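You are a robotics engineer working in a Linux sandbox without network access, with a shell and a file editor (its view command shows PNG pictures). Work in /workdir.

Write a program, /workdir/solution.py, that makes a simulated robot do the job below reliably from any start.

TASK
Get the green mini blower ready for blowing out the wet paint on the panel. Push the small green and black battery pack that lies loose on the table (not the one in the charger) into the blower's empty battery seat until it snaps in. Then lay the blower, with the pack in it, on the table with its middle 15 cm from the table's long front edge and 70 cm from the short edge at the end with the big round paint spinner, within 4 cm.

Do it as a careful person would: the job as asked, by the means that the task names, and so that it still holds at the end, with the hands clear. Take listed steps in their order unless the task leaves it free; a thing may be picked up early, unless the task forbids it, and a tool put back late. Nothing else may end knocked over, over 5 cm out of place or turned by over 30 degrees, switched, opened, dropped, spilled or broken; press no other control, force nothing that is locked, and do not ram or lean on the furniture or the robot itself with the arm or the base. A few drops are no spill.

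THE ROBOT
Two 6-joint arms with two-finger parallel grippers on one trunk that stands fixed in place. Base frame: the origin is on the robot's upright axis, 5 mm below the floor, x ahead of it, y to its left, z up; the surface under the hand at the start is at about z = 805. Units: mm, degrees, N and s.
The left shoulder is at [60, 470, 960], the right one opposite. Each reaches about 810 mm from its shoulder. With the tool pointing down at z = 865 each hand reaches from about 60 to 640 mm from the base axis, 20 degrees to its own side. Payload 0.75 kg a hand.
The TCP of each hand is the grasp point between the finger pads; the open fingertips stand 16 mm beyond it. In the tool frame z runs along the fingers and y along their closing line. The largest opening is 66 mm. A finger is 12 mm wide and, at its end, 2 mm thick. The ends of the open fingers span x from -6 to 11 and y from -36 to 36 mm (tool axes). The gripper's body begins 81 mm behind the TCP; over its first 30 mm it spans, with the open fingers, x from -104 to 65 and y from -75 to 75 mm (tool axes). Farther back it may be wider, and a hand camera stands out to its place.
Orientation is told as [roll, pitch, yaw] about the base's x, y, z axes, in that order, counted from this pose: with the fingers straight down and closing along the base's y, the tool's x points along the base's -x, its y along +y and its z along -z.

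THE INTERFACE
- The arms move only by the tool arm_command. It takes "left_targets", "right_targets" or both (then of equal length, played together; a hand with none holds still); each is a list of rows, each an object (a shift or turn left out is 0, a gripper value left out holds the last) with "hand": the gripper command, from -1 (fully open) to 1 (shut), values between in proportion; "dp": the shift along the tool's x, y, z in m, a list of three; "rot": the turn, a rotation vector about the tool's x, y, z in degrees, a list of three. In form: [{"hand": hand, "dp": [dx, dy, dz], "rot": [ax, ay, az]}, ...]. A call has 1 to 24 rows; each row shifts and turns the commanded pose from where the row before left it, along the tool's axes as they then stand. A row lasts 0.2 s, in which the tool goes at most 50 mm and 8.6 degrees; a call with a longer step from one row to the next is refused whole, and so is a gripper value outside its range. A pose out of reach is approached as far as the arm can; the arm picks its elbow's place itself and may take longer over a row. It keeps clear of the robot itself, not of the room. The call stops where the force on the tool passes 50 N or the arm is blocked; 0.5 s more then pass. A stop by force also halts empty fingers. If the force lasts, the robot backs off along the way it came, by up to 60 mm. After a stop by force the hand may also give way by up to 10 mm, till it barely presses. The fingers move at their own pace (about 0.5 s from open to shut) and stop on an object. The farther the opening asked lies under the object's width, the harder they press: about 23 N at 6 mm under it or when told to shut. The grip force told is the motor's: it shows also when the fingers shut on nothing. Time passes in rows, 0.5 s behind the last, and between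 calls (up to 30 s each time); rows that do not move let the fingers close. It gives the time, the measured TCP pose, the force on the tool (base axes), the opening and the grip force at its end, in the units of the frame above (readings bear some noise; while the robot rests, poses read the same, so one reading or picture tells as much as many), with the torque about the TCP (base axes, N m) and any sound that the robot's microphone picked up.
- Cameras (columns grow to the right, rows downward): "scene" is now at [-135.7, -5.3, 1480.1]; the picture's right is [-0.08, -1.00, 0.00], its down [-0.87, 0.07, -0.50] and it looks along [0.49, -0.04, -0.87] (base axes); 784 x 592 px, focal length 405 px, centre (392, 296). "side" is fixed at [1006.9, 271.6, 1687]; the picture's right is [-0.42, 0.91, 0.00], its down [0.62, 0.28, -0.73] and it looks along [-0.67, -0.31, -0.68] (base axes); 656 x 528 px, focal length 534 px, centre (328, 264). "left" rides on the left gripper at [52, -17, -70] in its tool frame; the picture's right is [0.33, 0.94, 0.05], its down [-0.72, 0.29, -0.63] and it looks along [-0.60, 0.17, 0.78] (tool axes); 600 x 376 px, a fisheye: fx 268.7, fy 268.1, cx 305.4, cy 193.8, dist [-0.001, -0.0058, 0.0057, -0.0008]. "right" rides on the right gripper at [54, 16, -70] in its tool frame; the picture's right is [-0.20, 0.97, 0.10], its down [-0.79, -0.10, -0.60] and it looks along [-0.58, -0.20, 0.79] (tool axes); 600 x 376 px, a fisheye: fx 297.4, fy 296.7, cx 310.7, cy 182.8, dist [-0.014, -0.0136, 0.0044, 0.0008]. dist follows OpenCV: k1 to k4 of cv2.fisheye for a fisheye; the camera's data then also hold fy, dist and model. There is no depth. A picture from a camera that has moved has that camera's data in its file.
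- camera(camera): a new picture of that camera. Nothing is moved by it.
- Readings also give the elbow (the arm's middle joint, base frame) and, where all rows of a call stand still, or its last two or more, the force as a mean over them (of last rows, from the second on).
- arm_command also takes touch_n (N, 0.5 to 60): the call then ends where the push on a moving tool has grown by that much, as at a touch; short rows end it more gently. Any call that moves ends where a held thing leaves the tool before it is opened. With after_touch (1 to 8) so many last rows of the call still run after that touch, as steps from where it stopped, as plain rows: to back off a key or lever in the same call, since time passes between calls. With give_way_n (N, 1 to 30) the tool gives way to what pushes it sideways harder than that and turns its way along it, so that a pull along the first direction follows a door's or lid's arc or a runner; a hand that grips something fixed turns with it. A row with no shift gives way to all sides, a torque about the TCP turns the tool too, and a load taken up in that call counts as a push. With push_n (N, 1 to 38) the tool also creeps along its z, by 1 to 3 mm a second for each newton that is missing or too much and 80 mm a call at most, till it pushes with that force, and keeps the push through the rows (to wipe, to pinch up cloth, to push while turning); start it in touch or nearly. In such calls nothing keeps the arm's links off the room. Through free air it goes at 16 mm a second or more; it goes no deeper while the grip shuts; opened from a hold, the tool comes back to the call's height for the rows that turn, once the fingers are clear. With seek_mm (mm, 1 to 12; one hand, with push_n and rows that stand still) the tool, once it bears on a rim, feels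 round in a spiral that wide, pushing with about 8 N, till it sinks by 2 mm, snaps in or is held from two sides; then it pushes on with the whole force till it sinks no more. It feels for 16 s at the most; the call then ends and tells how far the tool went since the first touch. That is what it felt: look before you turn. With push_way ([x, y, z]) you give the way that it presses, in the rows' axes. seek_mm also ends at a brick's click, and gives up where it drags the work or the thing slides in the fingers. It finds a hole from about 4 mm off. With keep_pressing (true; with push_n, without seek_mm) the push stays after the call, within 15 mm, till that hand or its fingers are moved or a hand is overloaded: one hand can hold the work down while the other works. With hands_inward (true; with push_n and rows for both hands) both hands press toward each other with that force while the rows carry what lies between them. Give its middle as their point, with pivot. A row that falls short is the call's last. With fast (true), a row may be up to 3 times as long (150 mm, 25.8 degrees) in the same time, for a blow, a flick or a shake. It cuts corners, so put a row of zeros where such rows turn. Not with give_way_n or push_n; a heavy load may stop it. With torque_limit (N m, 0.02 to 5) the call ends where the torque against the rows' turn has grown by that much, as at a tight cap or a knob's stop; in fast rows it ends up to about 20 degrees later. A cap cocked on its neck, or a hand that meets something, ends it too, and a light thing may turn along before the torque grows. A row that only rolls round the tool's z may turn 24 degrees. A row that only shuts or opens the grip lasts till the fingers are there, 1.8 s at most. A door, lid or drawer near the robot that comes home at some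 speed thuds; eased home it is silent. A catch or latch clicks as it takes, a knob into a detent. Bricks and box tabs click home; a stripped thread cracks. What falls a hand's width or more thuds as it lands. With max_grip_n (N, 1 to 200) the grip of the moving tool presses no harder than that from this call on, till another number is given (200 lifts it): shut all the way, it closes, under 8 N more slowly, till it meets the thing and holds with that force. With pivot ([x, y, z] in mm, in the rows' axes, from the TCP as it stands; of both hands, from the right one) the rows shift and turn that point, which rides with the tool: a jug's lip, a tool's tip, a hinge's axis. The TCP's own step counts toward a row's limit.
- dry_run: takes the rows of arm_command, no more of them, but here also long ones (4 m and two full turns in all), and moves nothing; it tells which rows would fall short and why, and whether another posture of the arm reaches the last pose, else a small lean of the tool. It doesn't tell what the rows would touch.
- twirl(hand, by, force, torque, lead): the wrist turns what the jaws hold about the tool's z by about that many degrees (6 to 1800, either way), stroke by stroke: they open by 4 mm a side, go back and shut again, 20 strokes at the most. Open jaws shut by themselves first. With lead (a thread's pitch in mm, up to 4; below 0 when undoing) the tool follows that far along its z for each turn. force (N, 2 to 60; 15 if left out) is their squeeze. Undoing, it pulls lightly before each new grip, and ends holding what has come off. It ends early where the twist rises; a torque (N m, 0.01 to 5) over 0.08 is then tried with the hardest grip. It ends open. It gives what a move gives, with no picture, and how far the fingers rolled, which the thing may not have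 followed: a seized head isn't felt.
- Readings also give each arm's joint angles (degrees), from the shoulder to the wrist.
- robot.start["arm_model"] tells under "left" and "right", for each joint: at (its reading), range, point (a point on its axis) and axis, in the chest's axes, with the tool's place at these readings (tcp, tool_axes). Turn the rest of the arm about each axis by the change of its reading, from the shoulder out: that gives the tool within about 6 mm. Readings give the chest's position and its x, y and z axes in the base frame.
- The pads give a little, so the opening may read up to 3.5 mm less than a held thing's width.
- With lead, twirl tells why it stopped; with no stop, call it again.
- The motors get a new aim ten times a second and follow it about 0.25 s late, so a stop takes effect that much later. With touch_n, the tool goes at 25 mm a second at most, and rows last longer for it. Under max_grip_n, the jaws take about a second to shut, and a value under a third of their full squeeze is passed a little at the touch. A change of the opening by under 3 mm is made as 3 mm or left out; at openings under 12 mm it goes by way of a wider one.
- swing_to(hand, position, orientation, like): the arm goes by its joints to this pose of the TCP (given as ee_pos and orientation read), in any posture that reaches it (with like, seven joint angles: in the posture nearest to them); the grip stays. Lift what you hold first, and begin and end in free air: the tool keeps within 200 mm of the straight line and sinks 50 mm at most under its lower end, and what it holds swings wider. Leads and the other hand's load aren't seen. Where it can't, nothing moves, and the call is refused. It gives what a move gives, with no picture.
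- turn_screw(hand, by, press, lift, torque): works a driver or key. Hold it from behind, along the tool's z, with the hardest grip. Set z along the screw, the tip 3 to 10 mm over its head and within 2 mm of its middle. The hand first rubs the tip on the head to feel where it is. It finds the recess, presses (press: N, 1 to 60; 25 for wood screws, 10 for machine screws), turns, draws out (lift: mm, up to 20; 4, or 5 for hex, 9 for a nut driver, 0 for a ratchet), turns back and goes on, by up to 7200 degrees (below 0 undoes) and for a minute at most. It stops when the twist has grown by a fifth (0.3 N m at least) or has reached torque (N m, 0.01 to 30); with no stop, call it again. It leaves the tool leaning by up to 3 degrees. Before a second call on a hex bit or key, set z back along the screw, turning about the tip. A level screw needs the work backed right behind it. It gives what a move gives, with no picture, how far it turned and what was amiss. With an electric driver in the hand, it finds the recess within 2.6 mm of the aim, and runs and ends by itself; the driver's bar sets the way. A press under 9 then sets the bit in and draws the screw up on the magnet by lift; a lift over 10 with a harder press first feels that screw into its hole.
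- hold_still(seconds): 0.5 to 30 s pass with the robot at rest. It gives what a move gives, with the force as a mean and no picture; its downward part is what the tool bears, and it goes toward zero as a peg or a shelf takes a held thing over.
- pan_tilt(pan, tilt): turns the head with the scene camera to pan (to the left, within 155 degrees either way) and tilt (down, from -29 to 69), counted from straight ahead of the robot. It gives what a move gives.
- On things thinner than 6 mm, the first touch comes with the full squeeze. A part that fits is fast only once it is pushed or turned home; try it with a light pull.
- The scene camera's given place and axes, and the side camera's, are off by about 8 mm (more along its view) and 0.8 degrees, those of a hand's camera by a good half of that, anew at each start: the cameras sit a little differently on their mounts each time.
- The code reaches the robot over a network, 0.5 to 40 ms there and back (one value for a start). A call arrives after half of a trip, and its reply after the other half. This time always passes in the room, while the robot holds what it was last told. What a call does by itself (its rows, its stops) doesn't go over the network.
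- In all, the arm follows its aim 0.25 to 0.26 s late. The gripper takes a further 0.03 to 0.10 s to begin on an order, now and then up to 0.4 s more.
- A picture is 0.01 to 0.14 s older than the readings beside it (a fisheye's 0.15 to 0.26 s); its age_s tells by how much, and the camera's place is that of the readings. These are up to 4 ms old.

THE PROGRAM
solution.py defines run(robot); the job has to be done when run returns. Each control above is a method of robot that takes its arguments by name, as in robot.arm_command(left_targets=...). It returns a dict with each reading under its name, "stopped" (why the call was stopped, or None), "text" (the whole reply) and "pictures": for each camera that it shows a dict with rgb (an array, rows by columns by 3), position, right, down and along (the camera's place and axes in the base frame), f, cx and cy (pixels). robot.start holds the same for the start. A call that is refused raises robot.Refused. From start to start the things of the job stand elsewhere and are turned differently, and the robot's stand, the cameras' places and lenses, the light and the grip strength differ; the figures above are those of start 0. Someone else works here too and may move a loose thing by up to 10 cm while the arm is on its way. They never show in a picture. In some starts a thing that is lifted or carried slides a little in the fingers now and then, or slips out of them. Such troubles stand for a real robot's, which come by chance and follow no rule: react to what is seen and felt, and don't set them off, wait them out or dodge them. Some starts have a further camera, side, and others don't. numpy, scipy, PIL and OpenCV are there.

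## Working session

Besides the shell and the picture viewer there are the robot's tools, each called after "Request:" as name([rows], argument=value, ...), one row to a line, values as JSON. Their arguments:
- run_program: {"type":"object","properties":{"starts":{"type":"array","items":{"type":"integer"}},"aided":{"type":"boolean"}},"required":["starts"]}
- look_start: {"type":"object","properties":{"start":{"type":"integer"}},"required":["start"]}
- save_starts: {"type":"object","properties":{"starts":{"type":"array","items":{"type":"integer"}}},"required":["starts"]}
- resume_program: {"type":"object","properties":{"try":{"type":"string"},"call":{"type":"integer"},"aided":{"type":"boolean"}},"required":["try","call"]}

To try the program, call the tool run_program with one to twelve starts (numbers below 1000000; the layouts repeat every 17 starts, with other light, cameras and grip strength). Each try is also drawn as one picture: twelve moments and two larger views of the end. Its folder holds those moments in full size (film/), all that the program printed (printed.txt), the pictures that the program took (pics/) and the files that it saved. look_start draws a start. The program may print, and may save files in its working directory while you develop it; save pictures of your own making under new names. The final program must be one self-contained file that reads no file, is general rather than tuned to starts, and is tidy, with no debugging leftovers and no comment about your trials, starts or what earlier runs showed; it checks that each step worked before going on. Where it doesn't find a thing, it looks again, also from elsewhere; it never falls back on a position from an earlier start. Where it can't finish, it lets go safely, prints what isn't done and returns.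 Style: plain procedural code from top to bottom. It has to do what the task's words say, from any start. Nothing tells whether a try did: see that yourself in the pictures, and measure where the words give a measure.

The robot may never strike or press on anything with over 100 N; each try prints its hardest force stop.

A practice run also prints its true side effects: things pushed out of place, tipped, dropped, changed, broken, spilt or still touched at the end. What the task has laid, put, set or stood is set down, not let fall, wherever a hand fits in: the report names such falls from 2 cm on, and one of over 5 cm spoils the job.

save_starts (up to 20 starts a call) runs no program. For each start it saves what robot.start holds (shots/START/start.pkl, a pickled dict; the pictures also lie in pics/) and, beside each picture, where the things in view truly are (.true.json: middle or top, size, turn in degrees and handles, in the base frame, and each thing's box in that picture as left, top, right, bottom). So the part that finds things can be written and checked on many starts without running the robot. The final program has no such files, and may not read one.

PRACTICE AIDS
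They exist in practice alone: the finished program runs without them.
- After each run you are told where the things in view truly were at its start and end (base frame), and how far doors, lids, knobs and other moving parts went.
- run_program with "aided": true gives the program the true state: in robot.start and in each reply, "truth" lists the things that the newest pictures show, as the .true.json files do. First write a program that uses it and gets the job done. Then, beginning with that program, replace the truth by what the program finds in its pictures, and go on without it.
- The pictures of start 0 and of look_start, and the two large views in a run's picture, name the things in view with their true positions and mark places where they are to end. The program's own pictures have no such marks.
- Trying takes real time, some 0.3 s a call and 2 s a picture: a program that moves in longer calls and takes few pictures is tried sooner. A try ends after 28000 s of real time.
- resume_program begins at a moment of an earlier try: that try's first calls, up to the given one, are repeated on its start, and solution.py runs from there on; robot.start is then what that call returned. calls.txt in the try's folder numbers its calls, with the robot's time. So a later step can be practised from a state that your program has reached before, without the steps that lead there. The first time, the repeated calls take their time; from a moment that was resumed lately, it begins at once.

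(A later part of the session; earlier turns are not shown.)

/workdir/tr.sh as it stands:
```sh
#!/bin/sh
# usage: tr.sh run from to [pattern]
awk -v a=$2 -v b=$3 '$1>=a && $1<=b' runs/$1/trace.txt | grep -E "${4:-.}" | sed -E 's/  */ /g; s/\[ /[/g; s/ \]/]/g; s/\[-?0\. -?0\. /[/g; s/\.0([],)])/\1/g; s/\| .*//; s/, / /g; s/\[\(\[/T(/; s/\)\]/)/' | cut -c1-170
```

Request:
resume_program(try="021_start19", call=166, aided=true)

```text
start 19: the program ran to its end; ended at 254 s after 12 calls; force stops 0; side effects: blower/battery is still touched; blower is still touched; picture: runs/022_start19/film.png
truly, at the start (base frame, mm): mini blower middle [282.0, 44.0, 837.0], turned -134.0 degrees; pouring table front top [325.0, -62.0, 807.0], turned -89.0 degrees; blower impeller middle [306.0, 63.0, 862.0], turned to -0.0 degrees (shut 0.0, open 360.0); blower switch middle [332.0, 32.0, 861.0], turned to 8.0 degrees (shut 8.0, open -8.0); battery pack middle [338.0, -256.0, 828.0], turned -107.0 degrees; crimson paint pot middle [563.0, -389.0, 831.0], turned -29.0 degrees; crimson paint lid middle [563.0, -389.0, 812.0], turned -29.0 degrees
truly, at the end (base frame, mm): mini blower middle [351.0, -107.0, 844.0], turned 19.0 degrees; pouring table front top [325.0, -62.0, 807.0], turned -89.0 degrees; battery pack middle [327.0, -156.0, 865.0], turned 19.0 degrees; blower impeller middle [319.0, -105.0, 867.0], turned to -0.0 degrees (shut 0.0, open 360.0); blower switch middle [311.0, -69.0, 854.0], turned to 8.0 degrees (shut 8.0, open -8.0); crimson paint pot middle [563.0, -389.0, 831.0], turned -29.0 degrees; crimson paint lid middle [563.0, -389.0, 812.0], turned -29.0 degrees; thin white paint pot middle [660.0, -387.0, 833.0],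 turned 41.0 degrees; thin white paint lid middle [660.0, -387.0, 812.0], turned 41.0 degrees
truly, parts that move: blower impeller turns from 0 (shut) to 360 (open) degrees: -0 at the start, -0 to -0 on the way, -0 at the end; blower switch turns from 8 (shut) to -8 (open) degrees: 8 at the start, 8 to 8 on the way, 8 at the end
```

```bash
cd /workdir && ./tr.sh $(ls runs | tail -1) 0 100 | grep -v bear
```

```text
2 eased tips-seat [-3.2 -0.6 23.6] z 851.5 F [-2.3 -2.8 5.7] gap 39.0 TRUE mid [-0. 1. 8.] tilt 2 T(352 -108 837] 19 0)
4 lifted tips-seat [-3. -0.6 29.2] z 857.1 F [1 0.9 -8.5] gap 39.1 TRUE mid [-0. 1. 12.] tilt 2 T(353 -108 838] 18 4)
6 lifted tips-seat [-3.8 -0.9 33.4] z 861.3 F [0.1 -0.3 -10.3] gap 39.1 TRUE mid [14.] tilt 2 T(351 -108 840] 19 7)
8 lifted tips-seat [-3.2 -0.1 39.2] z 867.1 F [0.3 -0.8 -9.2] gap 39.1 TRUE mid [18.] tilt 2 T(351 -107 842] 18 13)
10 lifted tips-seat [-3.5 0. 44.9] z 872.8 F [0 -1.1 -10.3] gap 39.1 TRUE mid [22.] tilt 2 T(351 -107 844] 19 17)
12 END T(351 -107 844] 19 18) [([327 -156 865] 19 2)] cpu 1
```

```bash
cd /workdir && ls && wc -l src/*.py && cat mk.sh && cat src/60_steps.py
```

```text
crop.png
crop.py
data
dev
m1.png
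m2.png
mk.sh
mont.py
ov.png
ov.py
pics
runs
shots
solution.py
src
src_v1
src_v2
start0
tr.sh
zoom.py
   16 src/00_head.py
   90 src/10_geometry.py
   58 src/20_shapes.py
   51 src/25_models.py
  141 src/30_vision.py
  172 src/40_arms.py
   95 src/45_table.py
  231 src/48_plan.py
  181 src/50_look.py
  245 src/60_steps.py
 1280 total
#!/bin/sh
cd /workdir
if [ "$1" = clean ]; then cat src/*.py > solution.py; else cat src/*.py dev/spy.py dev/dbg.py "$@" > solution.py; fi
cd /tmp && python3 -c "exec(open('/workdir/solution.py').read())"
# ---------------------------------------------------------------- the steps of the job

def home_in(job, hand, name, pose, tolerance):
    """Bring the tool to a pose that is given in the thing's axes, looking at the thing after every move."""
    for allowed in tolerance * np.linspace(1, 2, 5):
        move(job, hand, job[name] @ pose)
        track(job, hand, look(job, hand), name)
        if norm(apply(tool_pose(job, hand), TIPS) - apply(job[name] @ pose, TIPS)) < allowed:
            return
    raise Setback(f"the {hand} hand does not come to rest at the {name}")


def approach(job, plan):
    """Bring the fingers, opened for the planned grip, to just short of it."""
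    name, hand, grip = plan["name"], plan["hand"], plan["grip"]
    travel(job, hand, job[name] @ grip["pose"] @ shift(z=-85))
    track(job, hand, look(job, hand), name)
    home_in(job, hand, name, grip["pose"] @ shift(z=-38), 5)
    if apart(job[name], plan["route"][0]) > 25:
        raise Setback(f"the {name} has been moved")
    set_fingers(job, hand, grip["opening"])
    home_in(job, hand, name, grip["pose"] @ shift(z=-15), 2)


def take(job, plan):
    name, hand, grip = plan["name"], plan["hand"], plan["grip"]
    approach(job, plan)
    home_in(job, hand, name, grip["pose"], 2.4)
    set_fingers(job, hand, 0)
    if abs(finger_gap(job, hand) - grip["width"]) > 5:
        raise Setback(f"the fingers missed the {name}")
    job["held"] = dict(name=name, hand=hand, pose=inv(tool_pose(job, hand)) @ job[name], grip=grip, way_back=[])


def held_pose(job):
    return tool_pose(job, job["held"]["hand"]) @ job["held"]["pose"]


def check_hold(job):
    """See how the held thing sits in the fingers now; gives the view.

    Where the fingers hide it, their opening has to tell, but that will not do for a grip that must be exact."""
    held = job["held"]
    name, hand = held["name"], held["hand"]
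    view = look(job, hand)
    for drop in (0, 5, 10, 15):
        job[name] = shift(z=-drop) @ held_pose(job)
        pose, share = fit(view, SHAPES[name], job[name], (3, 3, 4, 4, 4, 2),
                          pivot=apply(inv(held["pose"]), TIPS), beside=neighbour(job, name))
        if share > 0.6:
            held["pose"] = inv(tool_pose(job, hand)) @ pose
            return view
    if held["grip"].get("exact") or abs(finger_gap(job, hand) - held["grip"]["width"]) > 5:
        raise Setback(f"the {name} has shifted in the fingers")
    return view


def bring(job, *poses, pace=10):
    """Move the held thing through these poses and see that it is still held; gives the view."""
    move(job, job["held"]["hand"], *(np.array(poses) @ inv(job["held"]["pose"])), pace=pace)
    return check_hold(job)


def carry(job, plan):
    """Take the thing, lift it a little and bring it over the end of its route; gives that end."""
    take(job, plan)
    route = frame(job[plan["name"]][:3, 3] - plan["route"][0][:3, 3]) @ plan["route"]
    for stage in [route[1:2], *np.array_split(route[2:-1], (len(route) + 1) // 4)]:
        bring(job, *stage)
    return route[-1]


def let_go(job):
    hand, opening = job["held"]["hand"], job["held"]["grip"]["opening"]
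    ease(job, hand)
    job["held"] = None
    set_fingers(job, hand, opening)
    move(job, hand, tool_pose(job, hand) @ shift(z=-38), pace=8)
    set_fingers(job, hand, 66)


def relocate(job, plan):
    """Carry a thing to the planned place and set it down there."""
    goal = carry(job, plan)
    if not sink(job, plan["hand"], shift(z=-25) @ goal @ inv(job["held"]["pose"]), 4):
        raise Setback(f"the {plan['name']} does not meet the table")
    let_go(job)


def push_home(job, hand, home):
    """Push down, harder and harder, until the pack is heard to snap in; home is the tool's pose by then."""
    for force in range(10, 55, 4):
        bear_down(job, hand, home, force)
        if job["snapped"] or norm(job["reply"][hand + "_ft_force"]) > 41 or (tool_pose(job, hand) - home)[2, 3] < -5:
            break
    call(job, "hold_still", seconds=0.5)


def push_in_and_let_go(job, hand, home):
    """Push the held pack home. Where the fingers slide on it instead, leave it leaning so that it cannot fall out."""
    push_home(job, hand, home)
    if not job["snapped"]:
        ease(job, hand)
        move(job, hand, job["blower"] @ LEANING @ inv(job["blower"] @ ON_CATCH) @ tool_pose(job, hand), pace=5)
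    let_go(job)


def put_pack_in(job, plan):
    """Bring the pack over the seat, lower it in and push it home."""
    hand = plan["hand"]
    carry(job, plan)
    held = job["held"]
    if apply(inv(held["pose"]), TIPS)[2] > PACK_HEIGHT - 10:
        raise Setback("the pack has slid too far down to be pushed in")
    bring(job, job["blower"] @ PORCH @ shift(z=SEAT[2, 3] + SEAT_DEPTH + 8))
    held["way_back"] = [tool_pose(job, hand)]
    for out, above, tolerance in [(8, 8, 5), (1.5, 3.5, 1.2)]:
        over = SEAT @ shift(0, -out, SEAT_DEPTH + above)
        for _ in range(6):
            view = bring(job, job["blower"] @ over, pace=6)
            hide(view, PACK, held_pose(job))
            track(job, hand, view, "blower")
            if apart(job["blower"] @ over, held_pose(job)) < tolerance:
                break
    seat = job["blower"] @ SEAT
    for offset in [(0, -1.5, SEAT_DEPTH - 4), (0, 0, SEAT_DEPTH - 9), (0, 0, -3)]:
        if sink(job, hand, seat @ frame(offset) @ inv(held["pose"]), 9):
            break
    if (inv(seat) @ held_pose(job))[2, 3] > SEAT_DEPTH - 4:
        raise Setback("the pack caught on the seat's rim")
    held["way_back"] = []
    push_in_and_let_go(job, hand, seat @ inv(held["pose"]))


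def press_on_top(job, plan):
    """Push the pack home with the fingertips on its top."""
    hand = plan["hand"]
    approach(job, plan)
    set_fingers(job, hand, 14)
    home = job["blower"] @ SEAT @ inv(ON_CATCH) @ plan["grip"]["pose"]
    if sink(job, hand, shift(z=-8) @ home, 4):
        push_home(job, hand, home)
        job["snapped"] = job["snapped"] or abs(tool_pose(job, hand) - home)[2, 3] < 3
    ease(job, hand)
    move(job, hand, shift(z=30) @ home, pace=8)


def straighten(job, plan):
    """Take a pack that has snapped in askew, set it upright and push it home."""
    job["straightened"] += 1
    take(job, plan)
    home = job["blower"] @ SEAT @ inv(job["in seat"]) @ plan["grip"]["pose"]
    move(job, plan["hand"], home, pace=6)
    push_in_and_let_go(job, plan["hand"], home)


def mend_seating(job):
    """Deal with a pack that sits high or askew in the seat."""
    plan = plan_at_seat(job, job["in seat"] @ shift(z=4) if job["snapped"] else ON_CATCH @ shift(z=ABOVE_GRIP))
    if plan is NO_PLAN:
        relocate(job, first_plan(job, plan_seat_in_reach))
    elif job["snapped"]:
        straighten(job, plan)
    else:
        press_on_top(job, plan)


def recover(job):
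    """After a setback: set down what is held, open the hands and lift them clear."""
    held = job["held"]
    if held and finger_gap(job, held["hand"]) > 8:
        here = tool_pose(job, held["hand"])
        for pose in held.pop("way_back", []):
            move(job, held["hand"], shift(z=pose[2, 3] - here[2, 3]) @ here, pose)
        sink(job, held["hand"], shift(z=-70) @ tool_pose(job, held["hand"]), 4)
        let_go(job)
    job["held"] = None
    for hand in HANDS:
        if tool_pose(job, hand)[2, 3] < job["height"] + 110:
            ease(job, hand)
            set_fingers(job, hand, min(finger_gap(job, hand) + 6, 66))
            move(job, hand, tool_pose(job, hand) @ shift(z=-50), pace=8)
        if finger_gap(job, hand) < 64:
            set_fingers(job, hand, 66)


def miss_at_goal(job):
    job["table"] = table_corner(job["head views"], job["height"])
    return apart(job["blower"] @ BLOWER_MIDDLE, job["table"] @ GOAL)


def next_step(job):
    """Look how things stand and do what is due; tells whether the job is done."""
    for hand in HANDS:
        if "mount" not in job[hand]:
            find_camera(job, hand)
    if "table" not in job:
        find_table(job)
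    if not search_with_head(job, "blower"):
        raise Setback("the blower is not to be seen")
    by_head, miss = job["blower"], miss_at_goal(job)
    inspect_blower(job)
    if job["in seat"] is None:
        inspect_pack(job)
        job["snapped"] = False
        plan = plan_seating(job, job["blower"])
        if plan is NO_PLAN:
            relocate(job, first_plan(job, plan_blower_to_pack, plan_standing_pack, plan_making_room))
        else:
            inspect_blower(job, [plan["hand"]])
            put_pack_in(job, plan)
    elif not job["snapped"] or (norm(turn_of(job["in seat"])) > 6 and job["straightened"] < 2):
        mend_seating(job)
    elif miss > 20:
        job["blower"] = by_head
        relocate(job, first_plan(job, plan_laying))
    else:
        return True
    return False


def run(robot):
    job = {"robot": robot, "reply": robot.start, "height": 805.0, "snapped": False, "in seat": None, "held": None,
           "straightened": 0, "setbacks": []}
    for hand in HANDS:
        job[hand] = dict(lag=USUAL_LAG, way=np.full(6, 0.5), skew=np.eye(3),
                         aim=joints_for(hand, read_pose(robot.start, hand)))
    done = False
    for rounds_left in range(24, -3, -1):
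        try:
            recover(job)
            if done or rounds_left <= 0:
                for hand in HANDS:
                    park(job, hand)
                break
            done = next_step(job)
        except (Setback, robot.Refused) as trouble:
            print("Setback:", trouble)
            job["setbacks"].append(str(trouble))
    if done:
        print("The pack is snapped in and the blower lies on its place.")
    elif job["snapped"]:
        print("Not done: the pack has snapped in, but the blower is not known to lie on its place.")
    else:
        print("Not done: the pack is not snapped in, and the blower has not been laid on its place.")
```

```bash
cd /workdir && cat src/00_head.py src/10_geometry.py src/25_models.py src/40_arms.py
```

```text
"""Snap the loose battery pack into the mini blower, then lay the blower on its place.

Lengths are in mm and angles in degrees; poses are 4 x 4 matrices in the base frame.
"""
from itertools import combinations, product

import cv2
import numpy as np
from numpy.linalg import inv, norm
from scipy.optimize import least_squares
from scipy.spatial import ConvexHull
from scipy.spatial.transform import Rotation

LIGHT, GREEN, DARK, MIXED = range(4)


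# ---------------------------------------------------------------- geometry

def turn(vector):
    return Rotation.from_rotvec(vector, degrees=True).as_matrix()


def turn_of(matrix):
    return Rotation.from_matrix(matrix[:3, :3]).as_rotvec(degrees=True)


def frame(place=(0, 0, 0), axes=np.eye(3)):
    result = np.eye(4)
    result[:3, :3], result[:3, 3] = axes, place
    return result


def shift(x=0.0, y=0.0, z=0.0):
    return frame((x, y, z))


def spin(x=0.0, y=0.0, z=0.0):
    return frame(axes=turn([x, y, z]))


def nudge(by):
    return frame(by[:3], turn(by[3:]))


def apply(pose, points):
    return np.asarray(points, float) @ pose[:3, :3].T + pose[:3, 3]


def sweep(poses, points):
    return np.vstack([apply(pose, points) for pose in poses])


def unit(vectors):
    return vectors / (norm(vectors, axis=-1, keepdims=True) + 1e-12)


def wrap(angle):
    return (angle + 180) % 360 - 180


def heading(vector):
    return np.degrees(np.arctan2(vector[1], vector[0]))


def apart(poses, pose):
    """How far poses are from another along the table."""
    return norm((poses - pose)[..., :2, 3], axis=-1)


def upright(pose):
    return pose[2, 2] > 0.9


def project(view, points):
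    """Pixels of points that are given in the camera's axes."""
    off = np.hypot(points[..., 0], points[..., 1]) + 1e-9
    if "dist" in view:
        angle = np.arctan2(off, points[..., 2])
        scale = angle * np.polyval([*view["dist"][::-1], 1], np.minimum(angle, 1.5) ** 2) / off
    else:
        scale = 1 / np.maximum(points[..., 2], 1e-3)
    return (points[..., :2] * scale[..., None] * [view["f"], view.get("fy", view["f"])]
            + [view["cx"] - 0.5, view["cy"] - 0.5])


def sight_lines(view, pixels):
    """Unit vectors through pixels, in the camera's axes."""
    flat = (np.asarray(pixels, float) - [view["cx"] - 0.5, view["cy"] - 0.5]) / [view["f"], view.get("fy", view["f"])]
    off = norm(flat, axis=-1, keepdims=True) + 1e-9
    angle = np.arctan(off)
    if "dist" in view:
        for _ in range(8):
            angle = off / np.polyval([*view["dist"][::-1], 1], angle ** 2)
    return np.concatenate([np.sin(angle) * flat / off, np.cos(angle)], axis=-1)


def on_level(camera, ways, height):
    """Where sight lines, given in the camera's axes, come down to that height."""
    ways = ways @ camera[:3, :3].T
    return camera[:3, 3] + ways * (height - camera[2, 3]) / np.minimum(ways[..., 2:], -0.01)


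def sample(image, pixels):
    return cv2.remap(image, np.asarray(pixels, np.float32), None, cv2.INTER_LINEAR)


# The blower as it lies: the origin is on the table under the grille, x runs along the nozzle,
# and the battery seat is a slot on the -y side that takes the pack from above.
HANDLE = [(x, y, 53.5) for x, y in [(-22.2, -1.2), (-44.2, 10.1), (-46.6, 16.1), (-41.1, 32), (-36, 35.4),
                                    (0, 32.9), (22.6, 36.3), (27.9, 22.5), (19.4, 7.7)]]
BLOWER = solid([
    (GREEN, lathe(0, 0, [(24.9, 1), (27.9, 4), (30.3, 32)])),
    (GREEN, lathe(0, 0, [(27.3, 31.3), (30.3, 35.3), (30.3, 48.2), (29, 50.6), (26, 51.6)])),
    (GREEN, lathe(0, 0, [(17.7, 51), (17.7, 60.1)])),
    (MIXED, lathe(0, 0, [(15, 60.1), (15, 60.2)])),
    (GREEN, soft_box((-32.7, 17), (-33.6, -10.9), (1, 33.2), 2.5)),
    (GREEN, soft_box((-32.7, -30.1), (-52.4, -30.6), (1, 33.2), 0.7)),
    (GREEN, soft_box((14.4, 17), (-52.4, -30.6), (1, 33.2), 0.7)),
    (GREEN, soft_box((-32.7, 17), (-52.6, -30.6), (1, 8), 1)),
    (GREEN, pipe((0, 19.9, 41.1, 10.4), (36.9, 19.9, 41.1, 10.4))),
    (DARK, pipe((36.9, 19.9, 41.1, 9.9), (117, 19.9, 41.1, 5.4))),
    (DARK, apply(shift(4.3, 39) @ spin(z=28), box((-10.3, 10.3), (-3.4, 3.4), (47.9, 61.7)))),
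    (GREEN, apply(shift(9.9, 33.9) @ spin(z=17), soft_box((-15.5, 15.5), (-5.4, 5.4), (47.3, 61), 2.5))),
    *[(GREEN, balls(5.6, a, b)) for a, b in zip(HANDLE, HANDLE[1:])],
    *[(MIXED, box((x - 2.1, x + 2.1), (-46.2, -40), (8, 8.1))) for x in (-15.8, 0.3)],
    *[(LIGHT, lathe(x, y, [(1.6, 52.5), (1.6, 52.6)], 10)) for x, y in [(-22.3, -8.4), (-3.3, -23.8), (18.7, -14.9)]],
])

# The pack as it stands: the origin is the middle of its bottom, x points to the end with the plus sign.
PACK = solid([(DARK, soft_box((-19.8, 19.8), (-7.7, 7.7), (0, 34), 1.5)),
              (GREEN, soft_box((-20.9, 20.9), (-8.8, 8.8), (27.7, 41.8), 3))])

SHAPES = {"blower": BLOWER, "pack": PACK}
SEAT = shift(-7.8, -43, 8)  # the seated pack, in the blower's axes
SEAT_DEPTH = 25.2
ON_CATCH = SEAT @ shift(z=9)  # where the seat's catch holds the pack up until it snaps in
LEANING = SEAT @ shift(0, -2.7, 10.5) @ spin(x=-13)  # on the catch, and against the seat's back wall
STANCES = [*[SEAT @ spin(x=lean) for lean in range(-8, 25, 4)], ON_CATCH, LEANING,
           *[SEAT @ shift(0, y, 11) @ spin(x=102) for y in (1, -6)]]
BLOWER_MIDDLE = shift(30.5, -4)
PACK_MIDDLE = (0, 0, 21)
PACK_HEIGHT = 41.8
TIPS = (3.9, 0, 16.15)  # the point between the fingertips, in the tool's axes
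GOAL = shift(150, -700)  # from the table's corner
PACK_ON_FACE, PACK_ON_END = shift(0, 21, 7.7) @ spin(x=88), shift(-21, 0, 19.8) @ spin(y=88)
RESTS = {"blower": [np.eye(4)], "pack": [np.eye(4), PACK_ON_FACE, PACK_ON_END, shift(z=PACK_HEIGHT) @ spin(x=180)]}


def fingers(gap):
    """Both fingers in the tool's axes."""
    wedge = np.vstack([box((-1.1, 8.9), (0, 1.6), [16.15]), box((-14.8, 17.2), (3.6, 18.4), [-24])])
    knuckle = np.vstack([box((-14, 17), (2, 16), [-16]), box((-17, 18), (3, 34), (-26, -45)),
                         box((-22, 23), (0, 40), [-66])])
    return solid([(shade, (points + [0, gap / 2, 0]) * [1, side, 1])
                  for shade, points in [(DARK, wedge), (MIXED, knuckle)] for side in (1, -1)])


# ---------------------------------------------------------------- moving the arms

HANDS = ("left", "right")
SHOULDERS = {"left": (60, 470, 960), "right": (60, -470, 960)}
UPPER_ARM, FOREARM, WRIST = 305.8, 300.0, 199.7
REACH = 574  # from shoulder to wrist; a straighter arm reads its own friction as a large force
STIFFNESS = 5800  # of shoulder and elbow, in N mm a degree
PARKED = {"left": shift(200, 440, 1190) @ spin(y=180), "right": shift(200, -440, 1190) @ spin(y=180)}
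# How far a joint's aim is ahead of the joint after it has turned backward and forward; refined while moving.
USUAL_LAG = np.array([(-0.1, -1.7, -0.35, -0.2, -0.4, -0.2), (0.18, 0.42, 0.45, 0.15, 0.2, 0.2)])


class Setback(Exception):
    """A step did not go as planned."""


def tool_at(hand, joints):
    base, shoulder, elbow, roll, bend, twist = joints
    return (frame(SHOULDERS[hand]) @ spin(z=base) @ spin(y=shoulder) @ shift(z=UPPER_ARM) @ spin(y=elbow)
            @ shift(z=FOREARM) @ spin(z=roll) @ spin(y=bend) @ spin(z=twist) @ shift(z=WRIST))


def joints_for(hand, poses, reach=UPPER_ARM + FOREARM - 1):
    """The joint angles, with the elbow up, for one pose or many; the wrist stays within that reach."""
    poses = np.array(poses)
    wrist = poses[..., :3, 3] - WRIST * poses[..., :3, 2] - SHOULDERS[hand]
    span = np.clip(norm(wrist, axis=-1), 50, reach)
    base = np.arctan2(wrist[..., 1], wrist[..., 0])
    elbow = np.arccos((span ** 2 - UPPER_ARM ** 2 - FOREARM ** 2) / (2 * UPPER_ARM * FOREARM))
    shoulder = (np.arccos(unit(wrist)[..., 2])
                - np.arccos((span ** 2 + UPPER_ARM ** 2 - FOREARM ** 2) / (2 * UPPER_ARM * span)))
    forearm = Rotation.from_euler("ZY", np.transpose([base, shoulder + elbow]))
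    rest = (forearm.inv() * Rotation.from_matrix(poses[..., :3, :3])).as_euler("ZYZ")
    return np.degrees(np.hstack([np.transpose([base, shoulder, elbow]), rest]))


def read_pose(reply, hand):
    axes = Rotation.from_euler("xyz", reply[hand + "_orientation"], degrees=True).as_matrix()
    return frame(reply[hand + "_ee_pos"], axes) @ spin(y=180)


def skewed(pose, skew):
    return frame(pose[:3, 3], skew @ pose[:3, :3])


def tool_pose(job, hand):
    """The tool's pose as read, with the tilt error that its camera has shown taken out."""
    return skewed(read_pose(job["reply"], hand), job[hand]["skew"])


def finger_gap(job, hand):
    return job["reply"][hand + "_finger_gap"]


def line(first, last, spacing=10):
    """Poses on the straight way from one pose to another, the first left out."""
    way, bend = last[:3, 3] - first[:3, 3], turn_of(last @ inv(first))
    count = int(max(norm(way), 2 * norm(bend)) / spacing) + 1
    return [frame(first[:3, 3] + way * k / count, turn(bend * k / count) @ first[:3, :3]) for k in range(1, count + 1)]


def lag_of(arm):
    return arm["lag"][0] * (1 - arm["way"]) + arm["lag"][1] * arm["way"]


def call(job, control, **arguments):
    """Use one of the robot's controls, and keep its readings and what it heard."""
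    reply = getattr(job["robot"], control)(**arguments)
    if "left_ee_pos" in reply:
        job["reply"] = reply
    heard = str(reply.get("heard", ""))
    if "snap" in heard or "pop" in heard:
        job["snapped"] = heard.rfind("snap") > heard.rfind("pop")
    return reply


def play(job, hand, rows):
    for first in range(0, len(rows), 24):
        stopped = call(job, "arm_command", **{hand + "_targets": rows[first:first + 24]})["stopped"]
        if stopped:
            job[hand]["aim"] = joints_for(hand, read_pose(job["reply"], hand))
            raise Setback(stopped)


def rows_to(job, hand, aim, pace):
    """Rows that bring the joints' aim to these angles, by pace mm a row at most."""
    start, job[hand]["aim"] = job[hand]["aim"], aim
    for count in range(1 + int(abs(aim - start).max() / 8), 400):
        poses = [tool_at(hand, joints) for joints in np.linspace(start, aim, count + 1)]
        steps = [inv(a) @ b for a, b in zip(poses, poses[1:])]
        if all(norm(step[:3, 3]) < pace and norm(turn_of(step)) < 8.4 for step in steps):
            break
    return [{"dp": (step[:3, 3] / 1000).tolist(), "rot": turn_of(step).tolist()} for step in steps]


def joints_to_read(job, hand, poses):
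    """The joint readings at which the tool truly has these poses."""
    return joints_for(hand, [skewed(pose, job[hand]["skew"].T) for pose in poses], REACH + 6)


def rows_through(job, hand, poses, pace):
    """Rows that lead through the poses; a joint that turns back has its slack taken up first."""
    arm, rows = job[hand], []
    last = joints_for(hand, read_pose(job["reply"], hand))
    for joints in joints_to_read(job, hand, poses):
        before = lag_of(arm)
        arm["way"] = np.clip(arm["way"] + (joints - last) / 0.1, 0, 1)
        if abs(lag_of(arm) - before).max() > 0.6:
            rows += rows_to(job, hand, arm["aim"] + lag_of(arm) - before, 30)
        rows += rows_to(job, hand, joints + lag_of(arm), pace)
        last = joints
    return rows


def follow(job, hand, poses, pace):
    play(job, hand, rows_through(job, hand, poses, pace) + [{}, {}])


def move(job, hand, *poses, pace=10):
    """Move straight from pose to pose in free air, and learn from where the arm comes to rest."""
    arm, corners = job[hand], [tool_pose(job, hand), *poses]
    follow(job, hand, [pose for a, b in zip(corners, poses) for pose in line(a, b, 0.85 * pace)], pace)
    surprise = wrap(arm["aim"] - joints_for(hand, read_pose(job["reply"], hand)) - lag_of(arm))
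    arm["lag"] = np.clip(arm["lag"] + 0.6 * surprise * [1 - arm["way"], arm["way"]], USUAL_LAG - 1.2, USUAL_LAG + 1.2)


def sink(job, hand, pose, firmness):
    """Go down toward the pose step by step, till the tool is held back by that many mm; tells whether it was."""
    for step in line(tool_pose(job, hand), pose, 2.5):
        play(job, hand, rows_through(job, hand, [step], 5))
        if tool_pose(job, hand)[2, 3] - step[2, 3] > firmness:
            return True
    return False


def bear_down(job, hand, pose, force):
    """Press down over the pose with about that many newtons, loading the joints so that the tool does not slide."""
    joints = joints_to_read(job, hand, [shift(z=tool_pose(job, hand)[2, 3] - pose[2, 3]) @ pose])[0]
    lever = FOREARM * np.sin(np.radians(joints[1] + joints[2]))
    levers = np.array([0, lever + UPPER_ARM * np.sin(np.radians(joints[1])), lever, 0, 0, 0])
    play(job, hand, rows_to(job, hand, joints + lag_of(job[hand]) + force * levers / STIFFNESS, 3))


def ease(job, hand):
    """Stop pressing, without moving."""
    play(job, hand, rows_through(job, hand, [tool_pose(job, hand)], 8))


def set_fingers(job, hand, gap):
    play(job, hand, [{"hand": 1 - gap / 33}, {}, {}])


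def raised(job, pose):
    return shift(z=max(job["height"] + 150 - pose[2, 3], 0)) @ pose


def travel(job, hand, pose):
    """Go up, over and down to the pose, with the other hand parked."""
    for other in HANDS:
        if other != hand:
            park(job, other)
    here, above = tool_pose(job, hand), raised(job, pose)
    job[hand]["lag"] = (job[hand]["lag"] + USUAL_LAG) / 2
    follow(job, hand, [*line(here, raised(job, here), 17), above, *line(above, pose, 15)], 35)


def park(job, hand):
    here = tool_pose(job, hand)
    if norm(here[:3, 3] - PARKED[hand][:3, 3]) > 60:
        follow(job, hand, [*line(here, shift(z=40) @ raised(job, here), 17), PARKED[hand]], 35)
```

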